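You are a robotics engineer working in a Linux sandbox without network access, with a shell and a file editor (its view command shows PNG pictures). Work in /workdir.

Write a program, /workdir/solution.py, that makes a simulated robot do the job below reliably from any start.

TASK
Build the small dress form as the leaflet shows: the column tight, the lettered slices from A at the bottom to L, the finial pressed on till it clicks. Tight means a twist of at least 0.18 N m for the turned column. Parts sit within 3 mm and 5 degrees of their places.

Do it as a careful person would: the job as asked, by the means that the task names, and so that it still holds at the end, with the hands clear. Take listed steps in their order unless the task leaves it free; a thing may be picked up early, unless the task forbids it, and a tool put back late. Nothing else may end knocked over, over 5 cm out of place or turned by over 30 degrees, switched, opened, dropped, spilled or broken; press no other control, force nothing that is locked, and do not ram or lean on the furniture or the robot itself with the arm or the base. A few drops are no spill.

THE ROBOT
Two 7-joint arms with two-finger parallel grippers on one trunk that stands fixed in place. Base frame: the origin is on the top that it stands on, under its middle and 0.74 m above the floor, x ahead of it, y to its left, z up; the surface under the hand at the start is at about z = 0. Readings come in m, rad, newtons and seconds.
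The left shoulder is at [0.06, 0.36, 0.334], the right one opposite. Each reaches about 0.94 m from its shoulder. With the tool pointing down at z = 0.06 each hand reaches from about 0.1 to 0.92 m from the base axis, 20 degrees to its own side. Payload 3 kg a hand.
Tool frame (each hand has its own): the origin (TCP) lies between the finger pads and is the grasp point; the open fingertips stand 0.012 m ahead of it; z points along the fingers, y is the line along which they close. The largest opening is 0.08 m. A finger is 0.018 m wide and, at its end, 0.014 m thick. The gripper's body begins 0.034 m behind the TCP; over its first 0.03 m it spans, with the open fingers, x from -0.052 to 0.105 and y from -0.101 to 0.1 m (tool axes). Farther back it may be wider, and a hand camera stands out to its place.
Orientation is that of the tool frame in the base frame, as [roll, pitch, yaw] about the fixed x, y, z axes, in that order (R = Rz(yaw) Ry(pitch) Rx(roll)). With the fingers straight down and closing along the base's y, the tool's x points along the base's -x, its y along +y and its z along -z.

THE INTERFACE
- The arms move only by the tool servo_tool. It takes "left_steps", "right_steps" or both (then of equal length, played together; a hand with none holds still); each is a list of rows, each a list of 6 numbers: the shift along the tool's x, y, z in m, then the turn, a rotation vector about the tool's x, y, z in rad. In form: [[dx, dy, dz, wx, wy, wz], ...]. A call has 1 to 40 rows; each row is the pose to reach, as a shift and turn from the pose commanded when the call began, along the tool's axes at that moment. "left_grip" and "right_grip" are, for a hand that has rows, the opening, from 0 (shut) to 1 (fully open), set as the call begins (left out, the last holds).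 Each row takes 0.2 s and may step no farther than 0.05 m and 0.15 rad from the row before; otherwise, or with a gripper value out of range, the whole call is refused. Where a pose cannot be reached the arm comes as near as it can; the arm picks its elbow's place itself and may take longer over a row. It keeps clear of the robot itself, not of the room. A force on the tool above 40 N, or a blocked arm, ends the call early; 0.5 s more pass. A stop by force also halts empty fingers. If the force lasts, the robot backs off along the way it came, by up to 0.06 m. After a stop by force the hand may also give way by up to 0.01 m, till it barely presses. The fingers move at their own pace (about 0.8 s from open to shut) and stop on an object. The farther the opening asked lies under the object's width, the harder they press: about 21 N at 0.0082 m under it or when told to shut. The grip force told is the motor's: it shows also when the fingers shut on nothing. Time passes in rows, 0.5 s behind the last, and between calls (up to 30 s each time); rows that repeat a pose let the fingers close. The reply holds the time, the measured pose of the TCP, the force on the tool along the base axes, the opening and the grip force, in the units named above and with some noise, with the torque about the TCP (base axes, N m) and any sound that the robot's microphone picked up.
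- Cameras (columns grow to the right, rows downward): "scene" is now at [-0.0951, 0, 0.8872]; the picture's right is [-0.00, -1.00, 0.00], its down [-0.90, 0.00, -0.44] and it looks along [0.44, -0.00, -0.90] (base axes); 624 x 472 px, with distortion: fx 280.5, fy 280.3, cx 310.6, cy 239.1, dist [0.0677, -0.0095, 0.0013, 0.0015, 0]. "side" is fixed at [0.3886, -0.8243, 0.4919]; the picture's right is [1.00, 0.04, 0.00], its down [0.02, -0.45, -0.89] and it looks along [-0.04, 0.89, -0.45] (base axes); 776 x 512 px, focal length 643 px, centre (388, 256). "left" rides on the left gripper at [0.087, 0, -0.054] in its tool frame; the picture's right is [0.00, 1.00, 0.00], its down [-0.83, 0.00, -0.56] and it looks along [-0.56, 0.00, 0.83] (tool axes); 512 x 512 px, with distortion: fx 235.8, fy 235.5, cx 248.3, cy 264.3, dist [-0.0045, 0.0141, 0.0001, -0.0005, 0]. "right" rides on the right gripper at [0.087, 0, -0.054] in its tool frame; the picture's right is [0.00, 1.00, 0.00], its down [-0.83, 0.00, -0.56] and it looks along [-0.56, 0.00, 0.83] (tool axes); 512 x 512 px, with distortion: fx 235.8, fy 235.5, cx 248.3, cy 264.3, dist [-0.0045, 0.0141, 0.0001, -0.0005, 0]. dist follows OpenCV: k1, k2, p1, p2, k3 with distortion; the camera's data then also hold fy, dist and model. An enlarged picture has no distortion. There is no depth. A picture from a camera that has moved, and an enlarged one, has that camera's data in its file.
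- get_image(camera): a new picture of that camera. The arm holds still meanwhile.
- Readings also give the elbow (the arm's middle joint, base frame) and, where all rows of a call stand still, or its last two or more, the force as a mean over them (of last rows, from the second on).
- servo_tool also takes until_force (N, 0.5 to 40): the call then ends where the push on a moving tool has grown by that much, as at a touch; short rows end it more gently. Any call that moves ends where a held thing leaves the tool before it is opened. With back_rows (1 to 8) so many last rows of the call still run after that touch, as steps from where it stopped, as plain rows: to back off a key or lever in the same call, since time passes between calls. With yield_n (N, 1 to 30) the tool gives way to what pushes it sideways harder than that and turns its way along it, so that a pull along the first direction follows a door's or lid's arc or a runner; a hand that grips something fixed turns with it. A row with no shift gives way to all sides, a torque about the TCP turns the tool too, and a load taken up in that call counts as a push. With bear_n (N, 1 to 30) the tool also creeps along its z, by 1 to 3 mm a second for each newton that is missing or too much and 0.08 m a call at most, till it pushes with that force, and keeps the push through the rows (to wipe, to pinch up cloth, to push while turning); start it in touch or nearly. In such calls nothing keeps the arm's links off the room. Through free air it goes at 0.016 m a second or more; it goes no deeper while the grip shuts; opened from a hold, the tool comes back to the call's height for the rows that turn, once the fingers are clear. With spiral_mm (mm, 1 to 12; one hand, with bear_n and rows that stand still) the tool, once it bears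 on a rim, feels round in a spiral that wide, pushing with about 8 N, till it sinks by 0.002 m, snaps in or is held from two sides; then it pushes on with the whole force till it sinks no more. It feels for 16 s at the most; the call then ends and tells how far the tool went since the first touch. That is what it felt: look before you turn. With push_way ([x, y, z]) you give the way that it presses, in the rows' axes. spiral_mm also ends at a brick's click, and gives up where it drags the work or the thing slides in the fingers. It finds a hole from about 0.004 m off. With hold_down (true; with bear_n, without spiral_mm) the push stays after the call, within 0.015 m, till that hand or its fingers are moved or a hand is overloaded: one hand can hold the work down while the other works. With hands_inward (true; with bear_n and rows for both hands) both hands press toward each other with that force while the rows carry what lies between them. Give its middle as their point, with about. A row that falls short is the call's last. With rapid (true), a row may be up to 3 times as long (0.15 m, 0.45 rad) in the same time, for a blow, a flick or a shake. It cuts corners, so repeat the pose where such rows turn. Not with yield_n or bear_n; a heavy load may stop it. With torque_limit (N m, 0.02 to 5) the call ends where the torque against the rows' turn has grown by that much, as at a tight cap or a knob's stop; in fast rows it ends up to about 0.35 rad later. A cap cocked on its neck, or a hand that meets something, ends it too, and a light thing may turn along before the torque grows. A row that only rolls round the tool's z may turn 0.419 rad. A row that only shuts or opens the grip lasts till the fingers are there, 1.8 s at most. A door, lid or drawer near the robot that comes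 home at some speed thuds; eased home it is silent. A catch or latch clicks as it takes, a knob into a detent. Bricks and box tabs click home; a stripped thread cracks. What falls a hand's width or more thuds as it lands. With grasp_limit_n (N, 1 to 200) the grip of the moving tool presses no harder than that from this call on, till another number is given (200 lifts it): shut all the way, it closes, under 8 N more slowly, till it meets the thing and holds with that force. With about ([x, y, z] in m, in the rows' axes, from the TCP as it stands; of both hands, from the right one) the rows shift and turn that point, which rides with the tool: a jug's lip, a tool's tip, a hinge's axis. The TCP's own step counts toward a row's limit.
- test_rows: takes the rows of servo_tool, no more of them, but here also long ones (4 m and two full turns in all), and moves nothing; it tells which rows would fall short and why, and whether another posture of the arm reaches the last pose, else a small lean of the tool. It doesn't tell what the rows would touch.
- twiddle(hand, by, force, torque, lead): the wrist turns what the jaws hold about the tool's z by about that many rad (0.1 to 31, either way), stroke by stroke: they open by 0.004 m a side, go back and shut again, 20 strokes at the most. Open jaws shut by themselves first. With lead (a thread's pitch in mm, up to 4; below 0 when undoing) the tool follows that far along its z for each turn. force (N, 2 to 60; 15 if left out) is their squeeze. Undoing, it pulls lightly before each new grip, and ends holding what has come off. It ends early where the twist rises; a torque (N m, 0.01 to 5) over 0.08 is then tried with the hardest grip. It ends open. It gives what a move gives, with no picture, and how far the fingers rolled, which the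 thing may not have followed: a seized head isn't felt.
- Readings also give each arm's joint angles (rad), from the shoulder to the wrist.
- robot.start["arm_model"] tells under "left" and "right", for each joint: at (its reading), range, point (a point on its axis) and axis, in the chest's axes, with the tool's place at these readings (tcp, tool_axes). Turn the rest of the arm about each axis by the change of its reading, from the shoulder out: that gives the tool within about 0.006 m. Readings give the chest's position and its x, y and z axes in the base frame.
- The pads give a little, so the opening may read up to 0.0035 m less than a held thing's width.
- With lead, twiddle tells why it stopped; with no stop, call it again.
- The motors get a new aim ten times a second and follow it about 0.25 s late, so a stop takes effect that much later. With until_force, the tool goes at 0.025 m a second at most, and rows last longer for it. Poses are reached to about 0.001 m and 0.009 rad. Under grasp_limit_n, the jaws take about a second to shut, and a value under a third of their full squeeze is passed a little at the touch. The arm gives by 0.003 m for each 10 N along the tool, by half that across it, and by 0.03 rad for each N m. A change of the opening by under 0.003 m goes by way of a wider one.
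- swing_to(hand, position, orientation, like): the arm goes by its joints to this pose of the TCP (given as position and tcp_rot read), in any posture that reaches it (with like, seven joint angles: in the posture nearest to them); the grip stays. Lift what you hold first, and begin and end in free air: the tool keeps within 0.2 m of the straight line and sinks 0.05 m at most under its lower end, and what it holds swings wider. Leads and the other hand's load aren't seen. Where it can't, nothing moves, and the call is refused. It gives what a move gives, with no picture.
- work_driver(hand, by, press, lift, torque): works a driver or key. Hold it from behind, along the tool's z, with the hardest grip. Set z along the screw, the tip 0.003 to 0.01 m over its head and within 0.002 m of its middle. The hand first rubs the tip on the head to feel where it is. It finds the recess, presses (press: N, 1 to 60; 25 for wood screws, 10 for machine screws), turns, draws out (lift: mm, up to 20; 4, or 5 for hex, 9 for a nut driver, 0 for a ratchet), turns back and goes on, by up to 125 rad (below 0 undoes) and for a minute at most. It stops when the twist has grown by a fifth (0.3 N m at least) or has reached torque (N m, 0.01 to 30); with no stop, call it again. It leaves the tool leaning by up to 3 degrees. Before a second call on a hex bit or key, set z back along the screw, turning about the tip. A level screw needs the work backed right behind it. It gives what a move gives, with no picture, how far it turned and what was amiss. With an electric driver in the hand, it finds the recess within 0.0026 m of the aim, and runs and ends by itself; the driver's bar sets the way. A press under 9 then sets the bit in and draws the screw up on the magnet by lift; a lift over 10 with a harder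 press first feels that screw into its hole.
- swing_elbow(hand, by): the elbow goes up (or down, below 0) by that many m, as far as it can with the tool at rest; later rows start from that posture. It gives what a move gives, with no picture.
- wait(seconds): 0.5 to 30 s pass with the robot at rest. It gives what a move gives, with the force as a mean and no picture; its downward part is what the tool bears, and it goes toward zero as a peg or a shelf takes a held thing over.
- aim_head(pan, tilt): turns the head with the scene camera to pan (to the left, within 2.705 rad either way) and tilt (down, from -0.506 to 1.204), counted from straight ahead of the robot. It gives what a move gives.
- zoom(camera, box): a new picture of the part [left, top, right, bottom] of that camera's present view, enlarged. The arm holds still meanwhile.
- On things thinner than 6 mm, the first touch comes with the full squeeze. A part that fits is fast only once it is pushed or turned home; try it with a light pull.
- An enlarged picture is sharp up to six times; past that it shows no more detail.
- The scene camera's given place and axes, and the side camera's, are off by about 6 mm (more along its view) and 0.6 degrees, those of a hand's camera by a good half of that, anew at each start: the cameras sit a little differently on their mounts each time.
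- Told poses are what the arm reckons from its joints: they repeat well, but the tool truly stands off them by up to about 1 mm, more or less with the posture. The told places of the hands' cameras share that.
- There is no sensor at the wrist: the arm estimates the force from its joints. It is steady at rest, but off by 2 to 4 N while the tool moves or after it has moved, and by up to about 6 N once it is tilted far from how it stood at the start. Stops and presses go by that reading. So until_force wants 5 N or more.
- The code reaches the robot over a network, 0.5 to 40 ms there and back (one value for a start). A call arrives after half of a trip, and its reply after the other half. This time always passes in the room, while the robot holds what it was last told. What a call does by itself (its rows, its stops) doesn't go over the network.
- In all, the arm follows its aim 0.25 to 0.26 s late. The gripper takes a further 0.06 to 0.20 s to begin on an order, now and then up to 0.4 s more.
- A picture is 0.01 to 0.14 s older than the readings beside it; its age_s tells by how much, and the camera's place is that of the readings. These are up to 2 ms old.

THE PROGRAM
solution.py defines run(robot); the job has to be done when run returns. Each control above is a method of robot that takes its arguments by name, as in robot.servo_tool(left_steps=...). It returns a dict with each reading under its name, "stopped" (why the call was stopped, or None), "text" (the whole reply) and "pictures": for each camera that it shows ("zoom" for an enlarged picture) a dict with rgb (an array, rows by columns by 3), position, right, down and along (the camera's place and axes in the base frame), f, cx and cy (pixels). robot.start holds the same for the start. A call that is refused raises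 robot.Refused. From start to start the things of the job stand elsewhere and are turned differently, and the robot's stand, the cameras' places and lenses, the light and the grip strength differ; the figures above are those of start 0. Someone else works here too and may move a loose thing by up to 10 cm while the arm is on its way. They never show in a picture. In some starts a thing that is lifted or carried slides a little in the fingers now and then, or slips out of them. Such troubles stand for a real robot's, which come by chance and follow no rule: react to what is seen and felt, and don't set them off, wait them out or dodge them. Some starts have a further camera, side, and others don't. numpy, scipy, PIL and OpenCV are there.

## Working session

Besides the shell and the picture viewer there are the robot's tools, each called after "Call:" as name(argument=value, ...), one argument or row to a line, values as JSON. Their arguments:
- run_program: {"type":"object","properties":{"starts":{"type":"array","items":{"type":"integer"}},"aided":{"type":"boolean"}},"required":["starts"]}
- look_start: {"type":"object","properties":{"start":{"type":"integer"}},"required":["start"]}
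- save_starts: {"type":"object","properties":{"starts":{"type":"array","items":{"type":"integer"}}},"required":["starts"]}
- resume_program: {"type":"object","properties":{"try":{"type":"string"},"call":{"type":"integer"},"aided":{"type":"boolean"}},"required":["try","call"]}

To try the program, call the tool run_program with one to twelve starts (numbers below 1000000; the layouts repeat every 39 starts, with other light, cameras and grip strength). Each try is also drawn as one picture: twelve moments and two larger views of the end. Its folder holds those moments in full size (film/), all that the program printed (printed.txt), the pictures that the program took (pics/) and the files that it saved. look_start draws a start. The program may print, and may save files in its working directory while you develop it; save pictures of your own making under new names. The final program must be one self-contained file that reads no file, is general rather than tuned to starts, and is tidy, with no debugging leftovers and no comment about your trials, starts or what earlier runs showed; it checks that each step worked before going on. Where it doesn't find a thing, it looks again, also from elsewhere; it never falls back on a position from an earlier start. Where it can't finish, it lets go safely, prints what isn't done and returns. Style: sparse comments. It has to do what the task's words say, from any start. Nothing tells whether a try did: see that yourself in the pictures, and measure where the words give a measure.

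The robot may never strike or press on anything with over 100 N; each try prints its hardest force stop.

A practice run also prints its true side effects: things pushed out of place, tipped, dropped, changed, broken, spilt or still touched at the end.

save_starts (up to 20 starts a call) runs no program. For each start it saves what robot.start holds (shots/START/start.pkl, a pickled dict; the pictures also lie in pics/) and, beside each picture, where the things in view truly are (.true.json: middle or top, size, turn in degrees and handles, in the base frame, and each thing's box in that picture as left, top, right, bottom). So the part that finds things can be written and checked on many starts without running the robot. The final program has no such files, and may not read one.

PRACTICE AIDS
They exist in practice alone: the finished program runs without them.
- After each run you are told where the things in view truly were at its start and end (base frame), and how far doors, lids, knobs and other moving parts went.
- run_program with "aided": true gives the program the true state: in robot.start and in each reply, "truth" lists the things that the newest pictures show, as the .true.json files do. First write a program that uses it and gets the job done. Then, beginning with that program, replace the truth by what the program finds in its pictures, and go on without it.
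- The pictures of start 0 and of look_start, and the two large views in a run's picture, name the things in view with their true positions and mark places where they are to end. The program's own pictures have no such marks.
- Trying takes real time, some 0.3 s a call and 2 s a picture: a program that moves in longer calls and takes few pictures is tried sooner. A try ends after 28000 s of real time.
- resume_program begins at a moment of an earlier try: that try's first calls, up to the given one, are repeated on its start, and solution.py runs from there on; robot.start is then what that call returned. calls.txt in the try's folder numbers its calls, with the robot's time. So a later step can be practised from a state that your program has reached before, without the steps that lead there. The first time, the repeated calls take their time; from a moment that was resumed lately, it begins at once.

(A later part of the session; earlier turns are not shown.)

View /workdir/tmp/a.png

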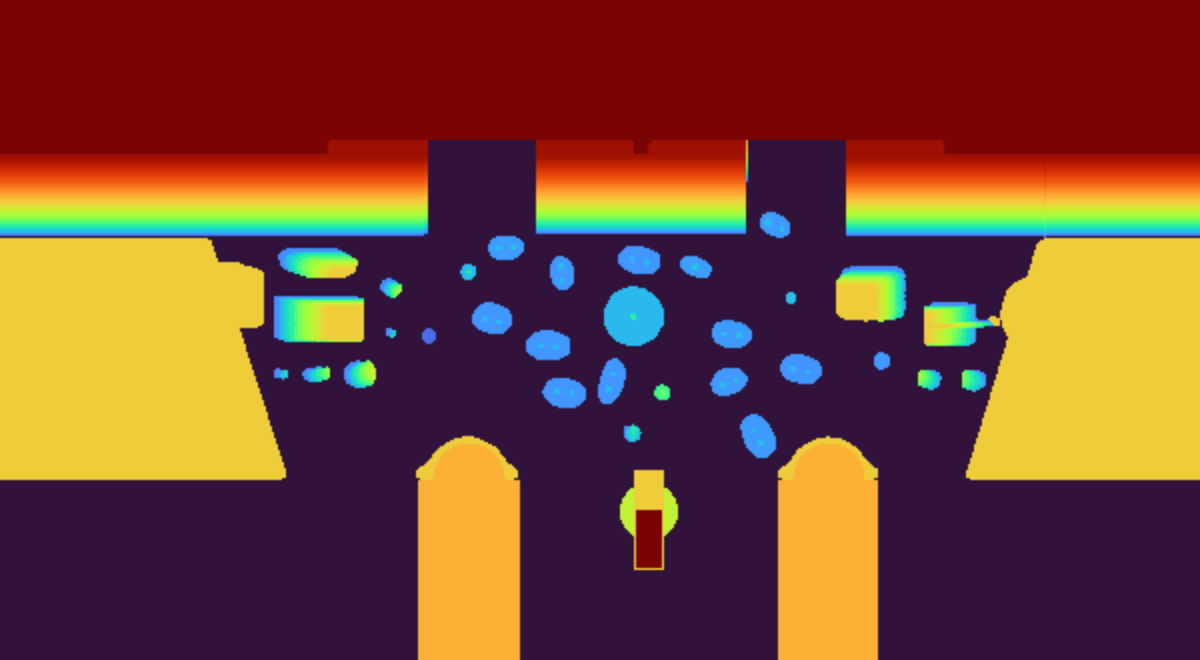

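```bash
cd /workdir && ls -la . src exp runs && cat src/a_head.py src/b_shape.py src/c_parts.py
```

```text
.:
total 96
drwxr-xr-x  9 agent agent  4096 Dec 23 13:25 .
drwxr-xr-x 22 root  root   4096 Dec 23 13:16 ..
drwxr-xr-x  2 agent agent  4096 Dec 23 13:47 exp
-rw-r--r--  1 agent agent   642 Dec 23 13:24 mont.py
drwxr-xr-x  2 agent agent  4096 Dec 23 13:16 pics
drwxr-xr-x  5 agent agent  4096 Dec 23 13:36 runs
drwxr-xr-x 42 agent agent  4096 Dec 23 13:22 shots
-rw-r--r--  1 agent agent 49938 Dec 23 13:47 solution.py
drwxr-xr-x  2 agent agent  4096 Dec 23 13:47 src
drwxr-xr-x  3 agent agent  4096 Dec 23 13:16 start0
drwxr-xr-x  2 agent agent  4096 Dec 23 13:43 tmp

exp:
total 52
drwxr-xr-x 2 agent agent 4096 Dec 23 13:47 .
drwxr-xr-x 9 agent agent 4096 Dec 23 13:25 ..
-rw-r--r-- 1 agent agent 2548 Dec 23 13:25 base.py
-rw-r--r-- 1 agent agent 2501 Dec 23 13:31 cal1.py
-rw-r--r-- 1 agent agent 2182 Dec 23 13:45 col.py
-rw-r--r-- 1 agent agent  305 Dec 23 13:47 dev.py
-rw-r--r-- 1 agent agent 1448 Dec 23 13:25 e1.py
-rw-r--r-- 1 agent agent 3665 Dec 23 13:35 e2.py
-rw-r--r-- 1 agent agent  166 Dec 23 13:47 e3.py
-rw-r--r-- 1 agent agent 1537 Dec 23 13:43 leaf.py
-rw-r--r-- 1 agent agent 2226 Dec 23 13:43 letters.py
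-rw-r--r-- 1 agent agent 4068 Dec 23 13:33 shapes.py
-rw-r--r-- 1 agent agent 1032 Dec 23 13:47 t1.py

runs:
total 20
drwxr-xr-x 5 agent agent 4096 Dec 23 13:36 .
drwxr-xr-x 9 agent agent 4096 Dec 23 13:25 ..
drwxr-xr-x 4 agent agent 4096 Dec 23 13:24 003_start0
drwxr-xr-x 4 agent agent 4096 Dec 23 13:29 004_start0
drwxr-xr-x 4 agent agent 4096 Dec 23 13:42 005_start0

src:
total 68
drwxr-xr-x 2 agent agent  4096 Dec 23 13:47 .
drwxr-xr-x 9 agent agent  4096 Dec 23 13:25 ..
-rw-r--r-- 1 agent agent  1993 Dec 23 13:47 a_head.py
-rw-r--r-- 1 agent agent  4711 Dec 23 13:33 b_shape.py
-rw-r--r-- 1 agent agent  3867 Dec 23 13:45 c_parts.py
-rw-r--r-- 1 agent agent  9822 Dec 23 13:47 d_view.py
-rw-r--r-- 1 agent agent 11069 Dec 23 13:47 e_arm.py
-rw-r--r-- 1 agent agent  8101 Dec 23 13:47 f_room.py
-rw-r--r-- 1 agent agent  9904 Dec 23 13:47 h_survey.py
"""Builds the dress form: collar, column, hip plate, slices A to L, neck, ring and finial."""
import contextlib
import copy
import functools
import itertools
from collections import namedtuple

import cv2
import numpy as np
from scipy import ndimage
from scipy.optimize import least_squares, linear_sum_assignment
from scipy.spatial.transform import Rotation

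MM = 0.001
HANDS = ("left", "right")
SLICES = tuple("ABCDEFGHIJKL")
# Shares of a part's edges that must be found in a picture.
LIKELY, SURE = 0.4, 0.55
ORDER = ("collar", "column", "hip") + SLICES + ("neck", "ring", "finial")


class Trouble(Exception):
    """A step did not work."""


class NoWay(Trouble):
    """A hand cannot get there; nothing has moved."""


# ---------------------------------------------------------------- poses (4 x 4)

def pose(place=(0, 0, 0), turn=None):
    T = np.eye(4)
    T[:3, 3] = place
    if turn is not None:
        turn = np.asarray(turn, float)
        T[:3, :3] = turn if turn.ndim == 2 else cv2.Rodrigues(turn)[0]
    return T


def shift(x=0.0, y=0.0, z=0.0):
    return pose((x, y, z))


def spin(yaw):
    return pose(turn=(0, 0, yaw))


def inv(T):
    return pose(-T[:3, :3].T @ T[:3, 3], T[:3, :3].T)


def apply(T, points):
    return np.asarray(points) @ T[:3, :3].T + T[:3, 3]


def rotvec(T):
    return Rotation.from_matrix(T[:3, :3]).as_rotvec()


def yaw_of(T):
    return np.arctan2(T[1, 0], T[0, 0])


def tilt_of(T):
    return np.arccos(np.clip(T[2, 2], -1, 1))


def wrap(angle):
    return (angle + np.pi) % (2 * np.pi) - np.pi


def norm(v):
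    return np.sqrt(np.sum(np.square(v), -1))


def unit(v):
    return v / np.maximum(norm(v), 1e-12)[..., None]


def apart(A, B):
    return norm(A[:3, 3] - B[:3, 3]), norm(rotvec(inv(A) @ B))


def between(A, B, t):
    return pose(A[:3, 3] + t * (B[:3, 3] - A[:3, 3]), (A @ pose(turn=t * rotvec(inv(A) @ B)))[:3, :3])


def grid(*axes):
    return np.stack(np.meshgrid(*axes, indexing="ij"), -1).reshape(-1, len(axes))


# ---------------------------------------------------------------- shapes of the parts

class Solid:
    """An outline swept upward along a profile of (scale, height) pairs; lengths in mm."""
    SIDES = 64

    def __init__(self, profile, outline=(1, 1, 1, 2), x=0.0):
        self.half, self.front, self.back, self.power = outline
        self.profile = np.array(profile, float) * MM
        self.at = np.array([x * MM, 0.0])
        angles = np.arange(self.SIDES + 1) * 2 * np.pi / self.SIDES
        rays = np.c_[np.cos(angles) * self.half, np.sin(angles) * (self.front + self.back) / 2]
        self.curve = rays / self.gauge(rays)[:, None]
        self.tangent = unit(self.curve[np.r_[1:self.SIDES + 1, 1]] - self.curve[np.r_[-2, :self.SIDES]])

    def gauge(self, xy):
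        depth = np.where(xy[..., 1] < 0, self.front, self.back)
        return (abs(xy[..., 0] / self.half) ** self.power + abs(xy[..., 1] / depth) ** self.power) ** (1 / self.power)

    def surface(self, level, side):
        level, side = np.broadcast_arrays(level, side)
        scale, z = (np.interp(level, np.arange(len(self.profile)), c) for c in self.profile.T)
        x, y = (np.interp(side, np.arange(self.SIDES + 1), c) for c in self.curve.T)
        return np.stack([self.at[0] + scale * x, scale * y, z], -1)

    def rings(self):
        return self.surface(np.arange(len(self.profile))[:, None], np.arange(self.SIDES + 1))

    def holds(self, points):
        scale, z = self.profile.T
        inside = (points[..., 2] > z[0]) & (points[..., 2] < z[-1])
        p = points[inside]
        inside[inside] = self.gauge(p[:, :2] - self.at) < 0.995 * np.interp(p[:, 2], z, scale)
        return inside

    def edges(self, eye):
        """Level, side and direction of points on the rims and the silhouette as seen from eye."""
        rings = self.rings()
        along = np.c_[self.tangent, np.zeros(self.SIDES + 1)]
        rise = np.diff(rings, axis=0)
        cap = np.broadcast_to([0.0, 0.0, 1.0], (1,) + along.shape)
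        normals = np.concatenate([-cap, unit(np.cross(along, rise)), cap])
        sight = unit(eye - rings)
        below, above = np.sum(normals[:-1] * sight, -1), np.sum(normals[1:] * sight, -1)
        sharp = np.sum(np.cross(normals[1:], normals[:-1]) * along, -1) > 0.8
        level, side = np.nonzero(((below * above < 0) | (sharp & (below > 0.12) & (above > 0.12)))[:, :-1])
        stride = np.clip(np.round(1.2 * MM / norm(rings[:, 1] - rings[:, 0])), 1, 6).astype(int)
        keep = side % stride[level] == 0
        found = [(level[keep], side[keep], along[side[keep]])]
        for k, s in zip(*np.nonzero(above[:-1, :-1] * above[:-1, 1:] < 0)):
            n = int(norm(rise[k, s]) / (1.3 * MM))
            share = above[k, s] / (above[k, s] - above[k, s + 1])
            found.append((k + (np.arange(n) + 0.5) / max(n, 1), np.full(n, s + share), np.tile(unit(rise[k, s]), (n, 1))))
        return [np.concatenate(column) for column in zip(*found)]


class Shape:
    """A part: its solids, the lines on its top face, and the height at which the next part sits."""

    def __init__(self, colour, solids, marks=()):
        self.colour, self.solids, self.body = colour, solids, solids[0]
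        self.seat = self.body.profile[-1, 1]
        self.height = max(s.profile[-1, 1] for s in solids)
        self.round = self.body.half == 1
        self.radius = self.body.half * self.body.profile[:, 0].max()
        self.marks = [np.c_[np.reshape(m, (-1, 2)) * MM, np.full(np.size(m) // 2, self.seat)] for m in marks]
        points, ways = [np.zeros((0, 3))], [np.zeros((0, 3))]
        for mark in self.marks:
            for a, b in zip(mark, np.roll(mark, -1, 0)):
                n = max(1, int(norm(b - a) / (1.3 * MM)))
                points.append(a + (b - a) * ((np.arange(n) + 1) / (n + 1))[:, None])
                ways.append(np.tile(unit(b - a), (n, 1)))
        self.mark_edges = np.concatenate(points), np.concatenate(ways)

    def hides(self, points, eye):
        steps = (0.8 + 0.6 * np.arange(36) + 0.04 * np.arange(36) ** 2) * MM
        trail = points[:, None] + unit(eye - points)[:, None] * steps[:, None]
        return np.any([s.holds(trail).any(1) for s in self.solids], 0)

    def edges(self, eye):
        found = [self.mark_edges]
        for solid in self.solids:
            level, side, ways = solid.edges(eye)
            found.append((solid.surface(level, side), ways))
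        points, ways = (np.concatenate(column) for column in zip(*found))
        seen = ~self.hides(points, eye)
        return points[seen], ways[seen]


def circle(radius):
    angles = np.arange(24) * np.pi / 12
    return radius * np.c_[np.cos(angles), np.sin(angles)]


# Outlines of the printed letters on the slices' tops: x, y pairs in tenths of a mm.
LETTERS = {
    "A": [[-81, -134, -20, 33, 20, 34, 80, -134, 47, -134, 32, -91, -32, -92, -47, -134],
          [-25, -66, 25, -66, 0, 8]],
    "B": [[-68, -134, -68, 33, 25, 33, 55, 25, 69, 7, 71, -15, 62, -35, 41, -45, 64, -52, 78, -70, 80, -95, 72,
           -117, 51, -129, 28, -134],
          [-34, -109, 32, -108, 46, -96, 46, -77, 40, -65, 26, -58, -34, -58],
          [-35, -34, 25, -34, 37, -22, 36, -3, 29, 4, 15, 8, -34, 8]],
    "C": [[-24, -134, -54, -119, -71, -95, -78, -60, -75, -16, -59, 12, -33, 29, 8, 35, 42, 29, 66, 12, 79, -12,
           49, -19, 36, -1, 19, 8, -4, 9, -23, 3, -36, -10, -43, -30, -44, -56, -40, -81, -27, -102, -5, -111, 17,
           -111, 35, -103, 52, -80, 81, -91, 64, -116, 35, -133, 9, -137]],
    "D": [[-71, -134, -72, 33, 4, 32, 30, 26, 52, 12, 69, -9, 77, -42, 73, -77, 59, -105, 39, -123, 12, -133],
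          [-39, -110, 6, -108, 24, -98, 38, -80, 44, -52, 41, -28, 32, -10, 15, 3, -7, 9, -39, 8]],
    "E": [[-67, -136, -68, 38, 69, 38, 70, 10, -33, 11, -32, -34, 61, -35, 61, -62, -33, -62, -32, -109, 74, -109,
           74, -137]],
    "F": [[-57, -140, -58, 33, 70, 33, 69, 7, -23, 7, -23, -50, 67, -50, 67, -76, -23, -76, -23, -141]],
    "G": [[-34, -125, -59, -108, -74, -79, -76, -38, -68, -8, -50, 14, -25, 26, 13, 30, 44, 21, 63, 5, 71, -10, 44,
           -18, 32, -4, 15, 5, -4, 5, -20, 1, -34, -11, -44, -30, -45, -70, -35, -92, -15, -105, 23, -105, 47, -95,
           47, -69, 9, -69, 10, -46, 74, -47, 75, -55, 75, -106, 53, -120, 25, -129, -6, -130]],
    "H": [[-70, -136, -71, -125, -70, 31, -38, 31, -38, -35, -27, -37, 37, -37, 39, -22, 39, 31, 71, 31, 71, -136,
           44, -136, 38, -133, 39, -63, -38, -63, -38, -136]],
    "I": [[-18, -139, -19, 35, 17, 35, 17, -139]],
    "J": [[-34, -135, -53, -121, -64, -93, -31, -88, -20, -110, -1, -114, 14, -108, 20, -92, 20, 8, -14, 8, -15,
           34, 53, 34, 53, -92, 47, -115, 34, -130, 14, -138, -9, -140]],
    "K": [[-72, -134, -73, 32, -39, 33, -39, -44, 38, 33, 77, 33, 7, -37, 84, -134, 44, -134, -16, -56, -39, -73,
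           -39, -134]],
    "L": [[-112, -88, -240, -87, -241, 86, -206, 86, -206, -61, -112, -61]],
}
# Half length, depth to the front and depth to the back of the oval plates, in mm.
OVALS = {"hip": (41, 24, 27), "A": (43, 26, 29), "B": (43.5, 26, 30.5), "C": (42, 25.5, 28.5), "D": (38.5, 24, 25),
         "E": (34, 22.5, 21), "F": (30, 21, 18.5), "G": (32, 23, 19.5), "H": (35, 27, 21.5), "I": (37.5, 33, 23),
         "J": (39.5, 29, 24), "K": (44.5, 21.5, 22.5), "L": (31, 15.5, 18)}


def peg(radius, base, top, x=0.0, bevel=1.15):
    return Solid([(radius, base), (radius, top - 1.7 * bevel), (radius - bevel, top)], x=x)


def plate(name):
    top = 13.5 if name == "hip" else 12.5
    pegs = [peg(5, top, top + 9.1)] if name == "L" else [peg(4.47, top, top + 7.2, 15), peg(2.97, top, top + 7.2, -15)]
    return Shape("brown" if name == "hip" else "tan", [Solid([(1, 0), (1, top)], OVALS[name] + (2.36,))] + pegs,
                 [np.array(line) / 10 for line in LETTERS.get(name, ())])


SHAPES = {
    "foot": Shape("black", [Solid([(57.8, 0), (57.8, 7), (56.8, 8.6), (16, 21.6)]), peg(4, 21.6, 43.7, bevel=1)]),
    "collar": Shape("brass", [Solid([(14.4, 0), (15, 0.6), (15, 9.4), (14.4, 10)])], [circle(4.8)]),
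    "column": Shape("brown", [Solid([(13.2, 0), (13.6, 21.4), (9.4, 29.3), (8.4, 34.4), (13.6, 43.6), (13.6, 50)]),
                              peg(5, 50, 60)]),
    "neck": Shape("tan", [Solid([(14, 0), (12.5, 7), (12, 20)]), peg(3, 20, 38, bevel=0.8)]),
    "ring": Shape("red", [Solid([(12.9, 0), (13.5, 0.6), (13.5, 7.4), (12.9, 8)])], [circle(3.7)]),
    "finial": Shape("brown", [Solid([(8.5, 0), (8.5, 12.3), (7, 17.4), (2.4, 22.7)])]),
    **{name: plate(name) for name in OVALS},
}
```

```bash
cd /workdir && cat src/d_view.py src/e_arm.py
```

```text
# ---------------------------------------------------------------- measuring in pictures

class View:
    """A picture without distortion, with the camera's told pose and its corrected pose T."""
    CHANNELS = np.array([[0.33, 0.34, 0.33], [1.2, -1.2, 0], [0.3, 0.3, -0.6]], np.float32)

    def __init__(self, picture, fix):
        self.rgb, self.f = np.asarray(picture["rgb"]), picture["f"]
        self.centre = np.array([picture["cx"], picture["cy"]])
        u, _, vt = np.linalg.svd(np.array([picture[k] for k in ("right", "down", "along")]).T)
        self.told = pose(picture["position"], u @ vt)
        self.T = self.told @ fix
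        self.size = np.array(self.rgb.shape[1::-1])
        self.blurs = {}

    @property
    def eye(self):
        return self.T[:3, 3]

    def pixels(self, local):
        return local[..., :2] / np.maximum(local[..., 2:], 1e-3) * self.f + self.centre

    def project(self, points):
        return self.pixels(apply(inv(self.T), points))

    def on_plane(self, uv, z):
        flat = (np.asarray(uv, float) - self.centre) / self.f
        ray = flat @ self.T[:3, :2].T + self.T[:3, 2]
        return self.eye + ray * ((z - self.eye[2]) / np.minimum(ray[..., 2:], -1e-3))

    def shows(self, uv, border=3):
        return np.all((uv > border) & (uv < self.size - 1 - border), -1)

    def scale(self, point):
        """Pixels per metre at this point."""
        return self.f / max(apply(inv(self.T), point)[2], 0.01)

    def tones(self, blur):
        if blur not in self.blurs:
            self.blurs[blur] = cv2.GaussianBlur(cv2.transform(self.rgb.astype(np.float32), self.CHANNELS), (0, 0), blur)
        return self.blurs[blur]


def sample(image, uv):
    uv = uv.astype(np.float32)
    return cv2.remap(image, uv[..., 0], uv[..., 1], cv2.INTER_LINEAR, borderMode=cv2.BORDER_REPLICATE)


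def outline(view, shape, T, hidden=None):
    """A part's visible edge points, their pixels and their normals in the picture."""
    points, ways = shape.edges(apply(inv(T), view.eye))
    uv = view.project(apply(T, points))
    keep = view.shows(uv)
    if hidden is not None:
        keep &= ~hidden(apply(T, points), view.eye)
    along = unit(view.project(apply(T, points + 1e-4 * ways)) - uv)
    return points[keep], uv[keep], (along[:, ::-1] * [1, -1])[keep]


def snap(view, uv, normals, reach, blur):
    """For each point, the offset along its normal to the likeliest edge, and that edge's weight."""
    steps = np.arange(-reach - 1.5, reach + 1.51, 0.5)
    line = uv[:, None] + normals[:, None] * steps[:, None]
    along = normals[:, None, ::-1] * [1, -1]
    tones = sum(sample(view.tones(blur), line + along * t) for t in (-1.6, 0, 1.6)) / 3
    slope, steps = norm(tones[:, 2:] - tones[:, :-2]), steps[1:-1]
    left, mid, right = slope[:, :-2], slope[:, 1:-1], slope[:, 2:]
    merit = np.where((mid >= left) & (mid > right), mid ** 0.7, 0) * np.exp(-(steps[1:-1] / reach) ** 2)
    i, k = np.arange(len(uv)), merit.argmax(1)
    bend = np.minimum(left[i, k] - 2 * mid[i, k] + right[i, k], -1e-6)
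    offset = steps[1:-1][k] + np.clip(0.25 * (left[i, k] - right[i, k]) / bend, -0.5, 0.5)
    strength = np.where(merit[i, k] > 0, mid[i, k] * blur, 0)
    return offset, strength ** 2 / (strength ** 2 + 9)


def slide(view, shape, T, span, turns=(0,), hidden=None):
    """Shifts and turns a part on its level to where the picture's edges suit it best."""
    points, _, normals = outline(view, shape, T, hidden)
    if len(points) < 20:
        return T, 0.0
    every = 1 + len(points) // 160
    points, normals = points[::every], normals[::every]
    scale = view.scale(T[:3, 3])
    count = int(np.clip(span * scale / 2, 2, 9))
    blur = int(np.clip(round(0.45 * span * scale / count), 1, 5))
    ticks = np.linspace(-span, span, 2 * count + 1)
    offsets = grid(ticks, ticks, [0])
    best = (T, 0.0)
    for turn in turns:
        turned = pose(T[:3, 3], (spin(turn) @ T)[:3, :3])
        uv = view.project(apply(turned, points) + offsets[:, None])
        step = norm(sample(view.tones(blur), uv + blur * normals) - sample(view.tones(blur), uv - blur * normals))
        score = np.mean(step / (step + 12), 1)
        if score.max() > best[1]:
            best = (pose(offsets[score.argmax()]) @ turned, score.max())
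    return best


def fit(view, shape, T, slack, frame=None, hidden=None, reaches=(7, 4, 2.5, 2.5)):
    """Refines a pose on the picture's edges; also gives the share of the edges that agree.

    slack is how far the pose is expected to be off along and about the axes of frame."""
    frame = pose(T[:3, 3]) if frame is None else frame
    local, stiffness, x = inv(frame) @ T, np.asarray(slack, float) ** -2, np.zeros(6)
    scale = view.scale(T[:3, 3])

    def moved(change):
        return frame @ pose(change[:3], change[3:]) @ local

    for reach in reaches:
        points, uv, normals = outline(view, shape, moved(x), hidden)
        if len(points) < 20:
            return T, 0.0
        offset, weight = snap(view, uv, normals, reach, 1 if scale < 4500 else 1.5)
        slopes = np.stack([np.sum((view.project(apply(moved(x + d), points)) - uv) * normals, 1)
                           for d in 1e-5 * np.eye(6)], 1) * 1e5
        step = np.zeros(6)
        for width in reach * np.array([1, 0.7, 0.5, 0.4, 0.4]):
            w = weight / (1 + ((offset - slopes @ step) / width) ** 2) ** 2
            w *= 40 / len(w) / max(0.4, 0.08 * MM * scale) ** 2
            step = np.linalg.solve(slopes.T * w @ slopes + np.diag(stiffness), slopes.T @ (w * offset) - stiffness * x)
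        x += step
    return moved(x), float(np.mean(weight * np.exp(-((offset - slopes @ step) / max(1, 0.25 * MM * scale)) ** 2)))


def hues(view):
    """Redness, blueness and brightness of each pixel against the green table."""
    image = np.log(cv2.GaussianBlur(view.rgb.astype(np.float32), (0, 0), 0.8) + 6)
    image = np.dstack([image[..., 0] - image[..., 1], image[..., 2] - image[..., 1], image[..., 1]])
    dullness = image[..., :2].max(-1)
    return image - np.median(image[dullness <= np.percentile(dullness, 18)], 0)


def is_table(hue):
    return (abs(hue[..., 0]) < 0.09) & (abs(hue[..., 1]) < 0.11)


def disc(radius):
    return cv2.getStructuringElement(cv2.MORPH_ELLIPSE, (2 * radius + 1, 2 * radius + 1))


def patches(view):
    """Patches on the table that may be parts: colour, whether large, middle, and way of the long axis."""
    cell, corner = 1.5 * MM, np.array([-0.1, -0.9, 0.01])
    uv = view.project(corner + grid(np.arange(640), np.arange(1400), [0]) * cell).reshape(640, 1400, 2)
    hue, seen = sample(hues(view), uv), view.shows(uv, 0)
    red, blue, light = np.moveaxis(hue, -1, 0)
    green = is_table(hue) & seen

    def filled(mask):
        mask = cv2.morphologyEx((mask & seen).astype(np.uint8), cv2.MORPH_CLOSE, disc(1))
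        holes = [c for c in cv2.findContours(mask, cv2.RETR_LIST, cv2.CHAIN_APPROX_SIMPLE)[0] if cv2.contourArea(c) < 400]
        for hole in holes:
            cv2.fillPoly(mask, [hole], 1)
        return mask

    warm = filled(red - 0.8 * blue > 0.33)
    cores = cv2.erode(warm, disc(9))
    small = cv2.morphologyEx(warm & ~cv2.dilate(cores, disc(12)), cv2.MORPH_OPEN, disc(3))
    dark = cv2.erode(filled((red > 0.1) & (red < 0.32) & (blue > 0.03) & (light < -0.1)), disc(24))
    found = []
    for mask, rim in ((cores, 9), (small, 0), (dark, 24)):
        _, labels, boxes, _ = cv2.connectedComponentsWithStats(mask)
        for label, (left, top, width, height, area) in enumerate(boxes[1:], 1):
            pad = rim + 10
            origin = np.maximum([top - pad, left - pad], 0)
            window = np.s_[origin[0]:top + height + pad, origin[1]:left + width + pad]
            blob = (labels[window] == label).astype(np.uint8)
            around = cv2.dilate(blob, disc(rim + 8)) > cv2.dilate(blob, disc(rim + 4))
            if area > 2500 or green[window][around].mean() < 0.3:
                continue
            r, b, _ = np.median(hue[window][blob > 0], 0)
            colour = ("black" if mask is dark else "red" if r > 0.85 and b > -0.4 else "brass" if b < -0.45
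                      else "brown" if r > 0.43 else "tan")
            cells = np.argwhere(blob)
            axis = np.linalg.svd(cells - cells.mean(0), full_matrices=False)[2][0]
            size = cv2.dilate(blob, disc(rim)).sum() * cell ** 2
            found.append((colour, size, corner[:2] + (origin + cells.mean(0)) * cell, np.arctan2(axis[1], axis[0])))
    return found


ROUGH = (0.01, 0.01, 0.002, 0.004, 0.004, 0.3)


def footprint(shape):
    return cv2.contourArea((shape.body.curve * shape.body.profile[:, 0].max() / MM).astype(np.float32)) * MM ** 2


def may_be(name, patch):
    colour, size = patch[:2]
    shape = SHAPES[name]
    wood = {colour, shape.colour} <= {"tan", "brown"}
    largest = footprint(shape) + 2 * shape.radius * shape.seat * 1.2
    return (wood or colour == shape.colour) and 0.4 * footprint(shape) < size < 1.35 * largest


def identify(view, patch, names):
    """Fits the named parts to a patch: name -> (pose, agreement)."""
    _, _, middle, axis = patch
    guesses = []
    for name in names:
        shape = SHAPES[name]
        place = view.on_plane(view.project(np.r_[middle, 0.01]), min(shape.seat * 0.6, 0.03))
        for yaw in (0,) if shape.round else (axis, axis + np.pi):
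            turns = (0,) if shape.round else (-0.16, -0.08, 0, 0.08, 0.16)
            guesses.append((name,) + slide(view, shape, shift(*place[:2]) @ spin(yaw), 7 * MM, turns))
    found = {}
    for name, T, _ in sorted(guesses, key=lambda guess: -guess[2])[:4]:
        T, agreement = fit(view, SHAPES[name], T, ROUGH, reaches=(4, 2.5, 2.5))
        if agreement > found.get(name, (T, 0))[1]:
            found[name] = (T, agreement)
    return found


# ---------------------------------------------------------------- the arms

DOWN = pose(turn=np.diag([-1.0, 1.0, -1.0]))
CAMERA_PLACE = np.array([0.0866, 0.0, -0.054])
OPEN = 0.08
TIP = 0.012
UPPER_ARM, FOREARM, KINK, WRIST_OFFSET, TOOL_LENGTH = 0.316, 0.384, 0.0825, 0.088, 0.207


def tool_pose(place, yaw, lean=0.0):
    """Fingers down with the camera behind them; a positive lean lifts the camera's side."""
    return pose(place) @ spin(yaw) @ pose(turn=(0, lean, 0)) @ DOWN


def hand_boxes(opening):
    """Lower and upper corners, in the tool frame, of the blocks that make up the hand."""
    boxes = [((-0.024, -0.102, -0.07), (0.024, 0.102, -0.034)), ((-0.032, -0.102, -0.13), (0.032, 0.102, -0.07)),
             ((-0.054, -0.018, -0.082), (-0.024, 0.018, -0.04)), ((0.032, -0.008, -0.1), (0.078, 0.008, -0.06)),
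             ((0.078, -0.015, -0.06), (0.1, 0.015, -0.045)), ((0.078, -0.015, -0.082), (0.112, 0.015, -0.056))]
    half = opening / 2
    for sign in (-1, 1):
        for width, inner, outer, back, front in ((0.009, 0, 0.0145, -0.01, TIP), (0.0105, 0.004, 0.027, -0.034, -0.01)):
            low, high = sorted((sign * (half + inner), sign * (half + outer)))
            boxes.append(((-width, low, back), (width, high, front)))
    return np.array(boxes)


@functools.lru_cache(None)
def hand_points(opening):
    spacings = [0.014] * 6 + [0.008] * 4
    return np.concatenate([grid(*(np.linspace(a, b, 2 + int((b - a) / gap)) for a, b in zip(low[:2], high[:2])), (low[2], high[2]))
                           for (low, high), gap in zip(hand_boxes(opening), spacings)])


class Camera:
    """Takes enlarged pictures; fix is how the camera truly sits against its told pose."""

    def __init__(self, robot, name):
        self.robot, self.name, self.fix = robot, name, np.eye(4)
        picture = robot.start["pictures"].get(name) or robot.get_image(camera=name)["pictures"][name]
        self.plain = View(picture, self.fix)
        self.bend = picture.get("dist", [0])[0]

    def zoom(self, box):
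        reply = self.robot.zoom(camera=self.name, box=[int(b) for b in box])
        return View(reply["pictures"]["zoom"], self.fix)

    def wide(self):
        return self.zoom([0, 0, *self.plain.size])

    def close(self, told, points):
        """A picture that frames these points."""
        local = apply(inv(told @ self.fix), points)
        flat = local[:, :2] / np.maximum(local[:, 2:], 0.01)
        uv = flat * (1 + self.bend * norm(flat)[:, None] ** 2) * self.plain.f + self.plain.centre
        size = np.round(self.plain.size * np.clip(max(np.ptp(uv, axis=0) / self.plain.size), 0.19, 1))
        corner = np.round(np.clip((uv.min(0) + uv.max(0) - size) / 2, 0, self.plain.size - size))
        return self.zoom([*corner, *(corner + size)])


class Limb:
    """The geometry of one arm, with its elbow up."""
    RADII = np.array([65, 65, 60, 60, 65, 65, 60, 60, 60, 60, 45, 55, 55, 52, 50, 48, 42, 42, 42, 25, 35]) * MM
    WRIST = slice(9, 16)
    MIDDLE_ROLL, ROLL_RANGE = -0.785, 2.7

    def __init__(self, shoulder):
        self.shoulder = np.array(shoulder)
        self.side = np.sign(shoulder[1])
        self.parks = [tool_pose(self.shoulder + (0.43 * np.cos(a), 0.43 * np.sin(a), 0.07), a)
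                      for a in self.side * np.array([0.45, 0.95, 0.0, -0.45])]

    def bearing(self, points):
        return np.arctan2(points[..., 1] - self.shoulder[1], points[..., 0] - self.shoulder[0])

    def joints(self, T):
        """The wrist's middle, its outward and its sideways axis, and the roll of the hand from mid-range."""
        way = T[..., :3, 2]
        flange = T[..., :3, 3] - TOOL_LENGTH * way
        outward = unit(np.cross(way, np.cross([0, 0, 1], flange - self.shoulder)))
        sideways = np.cross(outward, way)
        turn = np.arctan2(-np.sum(T[..., :3, 0] * sideways, -1), -np.sum(T[..., :3, 0] * outward, -1))
        return flange - WRIST_OFFSET * outward, outward, sideways, wrap(self.side * turn - self.MIDDLE_ROLL)

    def strain(self, T):
        """Zero for a comfortable pose, over one for a pose out of reach."""
        wrist, outward, _, roll = self.joints(T)
        arm = wrist - self.shoulder
        near = np.sum(arm[..., :2] * unit(outward[..., :2]), -1) + 0.15 * abs(arm[..., 2])
        return np.clip(np.max([(0.235 - near) / 0.05, (norm(arm) - 0.64) / 0.06, (abs(roll) - self.ROLL_RANGE) / 0.4 + 1,
                               (abs(self.bearing(wrist)) - 1.6) / 0.4], 0), 0, None)

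    def spheres(self, T, swivel=0.0):
        """Middles of the spheres of RADII that cover the arm; swivel turns the wrist about the tool."""
        _, outward, sideways, _ = self.joints(T)
        x, y, z, tcp = (T[..., :3, k] for k in range(4))
        cos, sin = np.cos(swivel), np.sin(swivel)
        inward = -self.side * (cos * sideways - sin * outward)
        wrist = tcp - TOOL_LENGTH * z - WRIST_OFFSET * (cos * outward + sin * sideways)
        shoulder = np.broadcast_to(self.shoulder, wrist.shape)
        line, length = unit(wrist - shoulder), np.clip(norm(wrist - shoulder), 0.21, 0.71)[..., None]
        across = unit(np.cross([0, 0, 1], line))
        up = np.cross(line, across)
        a, b = np.hypot(UPPER_ARM, KINK), np.hypot(FOREARM, KINK)
        rise = np.arccos((a * a + length ** 2 - b * b) / (2 * a * length))
        fall = np.arccos((b * b + length ** 2 - a * a) / (2 * b * length)) + np.arctan(KINK / FOREARM)
        elbow = shoulder + a * (np.cos(rise) * line + np.sin(rise) * up)
        rise = rise + np.arctan(KINK / UPPER_ARM)
        upper, back = np.cos(rise) * line + np.sin(rise) * up, np.sin(fall) * up - np.cos(fall) * line
        return np.stack([shoulder - (0, 0, 0.14), shoulder, shoulder + 0.075 * across, shoulder - 0.075 * across,
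                         shoulder + 0.13 * upper, shoulder + 0.23 * upper, elbow + 0.05 * across, elbow - 0.05 * across,
                         wrist + 0.3 * back, wrist + 0.21 * back, wrist + 0.1 * back + 0.065 * inward, wrist,
                         wrist + 0.075 * inward, tcp - 0.25 * z, tcp - 0.2 * z, tcp - 0.14 * z,
                         tcp - 0.072 * z, tcp - 0.072 * z + 0.068 * y, tcp - 0.072 * z - 0.068 * y,
                         tcp - 0.064 * z + 0.094 * x, tcp - 0.015 * z], -2)

    def gap_to(self, poses, other, other_pose):
        """The room between this arm at each of the poses and the other arm."""
        distance = norm(self.spheres(poses)[..., None, :] - other.spheres(other_pose))
        return np.min(distance - self.RADII[:, None] - self.RADII, (-1, -2))


class Arm(Limb):
    """One arm with its gripper and camera."""

    def __init__(self, robot, name, readings):
        super().__init__(np.add(readings["chest position"], robot.start["arm_model"][name]["point"][0]))
        self.robot, self.name, self.readings = robot, name, readings
        self.camera = Camera(robot, name)
        self.mount = inv(self.now) @ self.camera.plain.told
        self.aim = self.now
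        self.offsets = []
        self.calibrated = False
        self.hold = None

    @property
    def now(self):
        return pose(self.read("position"), Rotation.from_euler("xyz", self.read("tcp_rot")).as_matrix())

    @property
    def gap(self):
        return self.read("finger_gap")

    def read(self, reading):
        return self.readings[f"{self.name}_{reading}"]

    def call(self, control, **arguments):
        reply = getattr(self.robot, control)(**arguments)
        self.readings.update(reply)
        drift = apart(self.aim, self.now)[1]
        self.aim = between(self.aim, self.now, 0.3) if drift < 0.025 else self.now
        log(f"  {reply['time']:.1f} {self.name} {control} {self.read('position')} gap {self.gap} F {self.read('contact_force')} {[l for l in reply['text'].splitlines() if not l.startswith(('left_','right_','time','chest','head','left joints','right joints'))]}")  # DEV
        return reply

    def rows(self, poses):
        base = inv(pose(self.now[:3, 3], self.aim[:3, :3]))
        return {f"{self.name}_steps": [np.r_[(base @ T)[:3, 3], rotvec(base @ T)].tolist() for T in poses]}

    def can_follow(self, poses):
        picked = [poses[int(i)] for i in np.linspace(len(poses) - 1, 0, min(len(poses), 40))[::-1]]
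        text = self.robot.test_rows(**self.rows(picked))["text"]
        if "would fall short" in text: log("  ", text)  # DEV
        return "would fall short" not in text

    def follow(self, poses, opening=None, **options):
        """Plays the poses as rows; gives the last reply."""
        if opening is not None:
            options[f"{self.name}_grip"] = float(np.clip(opening / OPEN, 0, 1))
        for first in range(0, len(poses), 40):
            rows = self.rows(poses[first:first + 40])
            self.aim = poses[first:first + 40][-1]
            reply = self.call("servo_tool", **rows, **options)
            if reply["stopped"] or apart(self.now, poses[first:first + 40][-1])[0] > 0.004:
                break
        return reply

    def line(self, goal, step=0.04, **options):
        return self.follow(straight(pose(self.now[:3, 3], self.aim[:3, :3]), goal, step), **options)

    def lift(self, by, step=0.02, **options):
        return self.line(pose(self.now[:3, 3] + (0, 0, by), self.aim[:3, :3]), step, **options)

    def set_opening(self, opening):
        return self.lift(0, opening=opening)

    def settle(self, goal, point, within):
        """Brings a point that rides with the tool to where it is with the tool at goal."""
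        for _ in range(5):
            error = apply(goal, point) - apply(self.now, point)
            if norm(error * (1, 1, 0.5)) < within:
                break
            self.line(pose(self.now[:3, 3] + error, self.aim[:3, :3]))
        return norm((apply(goal, point) - apply(self.now, point))[:2])

    def look(self, points=None):
        view = self.camera.wide() if points is None else self.camera.close(self.now @ self.mount, points)
        self.offsets.append(view.told[:3, 3] - apply(self.now, CAMERA_PLACE))
        view.told = pose(-np.mean(self.offsets, 0)) @ view.told
        view.T = view.told @ self.camera.fix
        return view

    def hides(self, points, eye, with_load=True):
        """Which of the points the hand, and what it holds, hide from eye."""
        back = inv(self.now)
        start = apply(back, eye)
        rays = apply(back, points) - start + 1e-9
        boxes = hand_boxes(self.gap)[[0, 6, 7, 8, 9]] + np.array([[-0.8], [0.8]]) * MM
        times = (boxes - start)[:, :, None] / rays
        hidden = np.any(times.min(1).max(-1) < np.minimum(times.max(1).min(-1), 1), 0)
        if with_load and self.hold:
            back = inv(self.now @ self.hold.part)
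            hidden |= SHAPES[self.hold.name].hides(apply(back, points), apply(back, eye))
        return hidden


def straight(start, goal, step=0.04):
    distance, angle = apart(start, goal)
    count = int(max(1, np.ceil(distance / step), np.ceil(angle / 0.12)))
    return [between(start, goal, k / count) for k in range(1, count + 1)]
```

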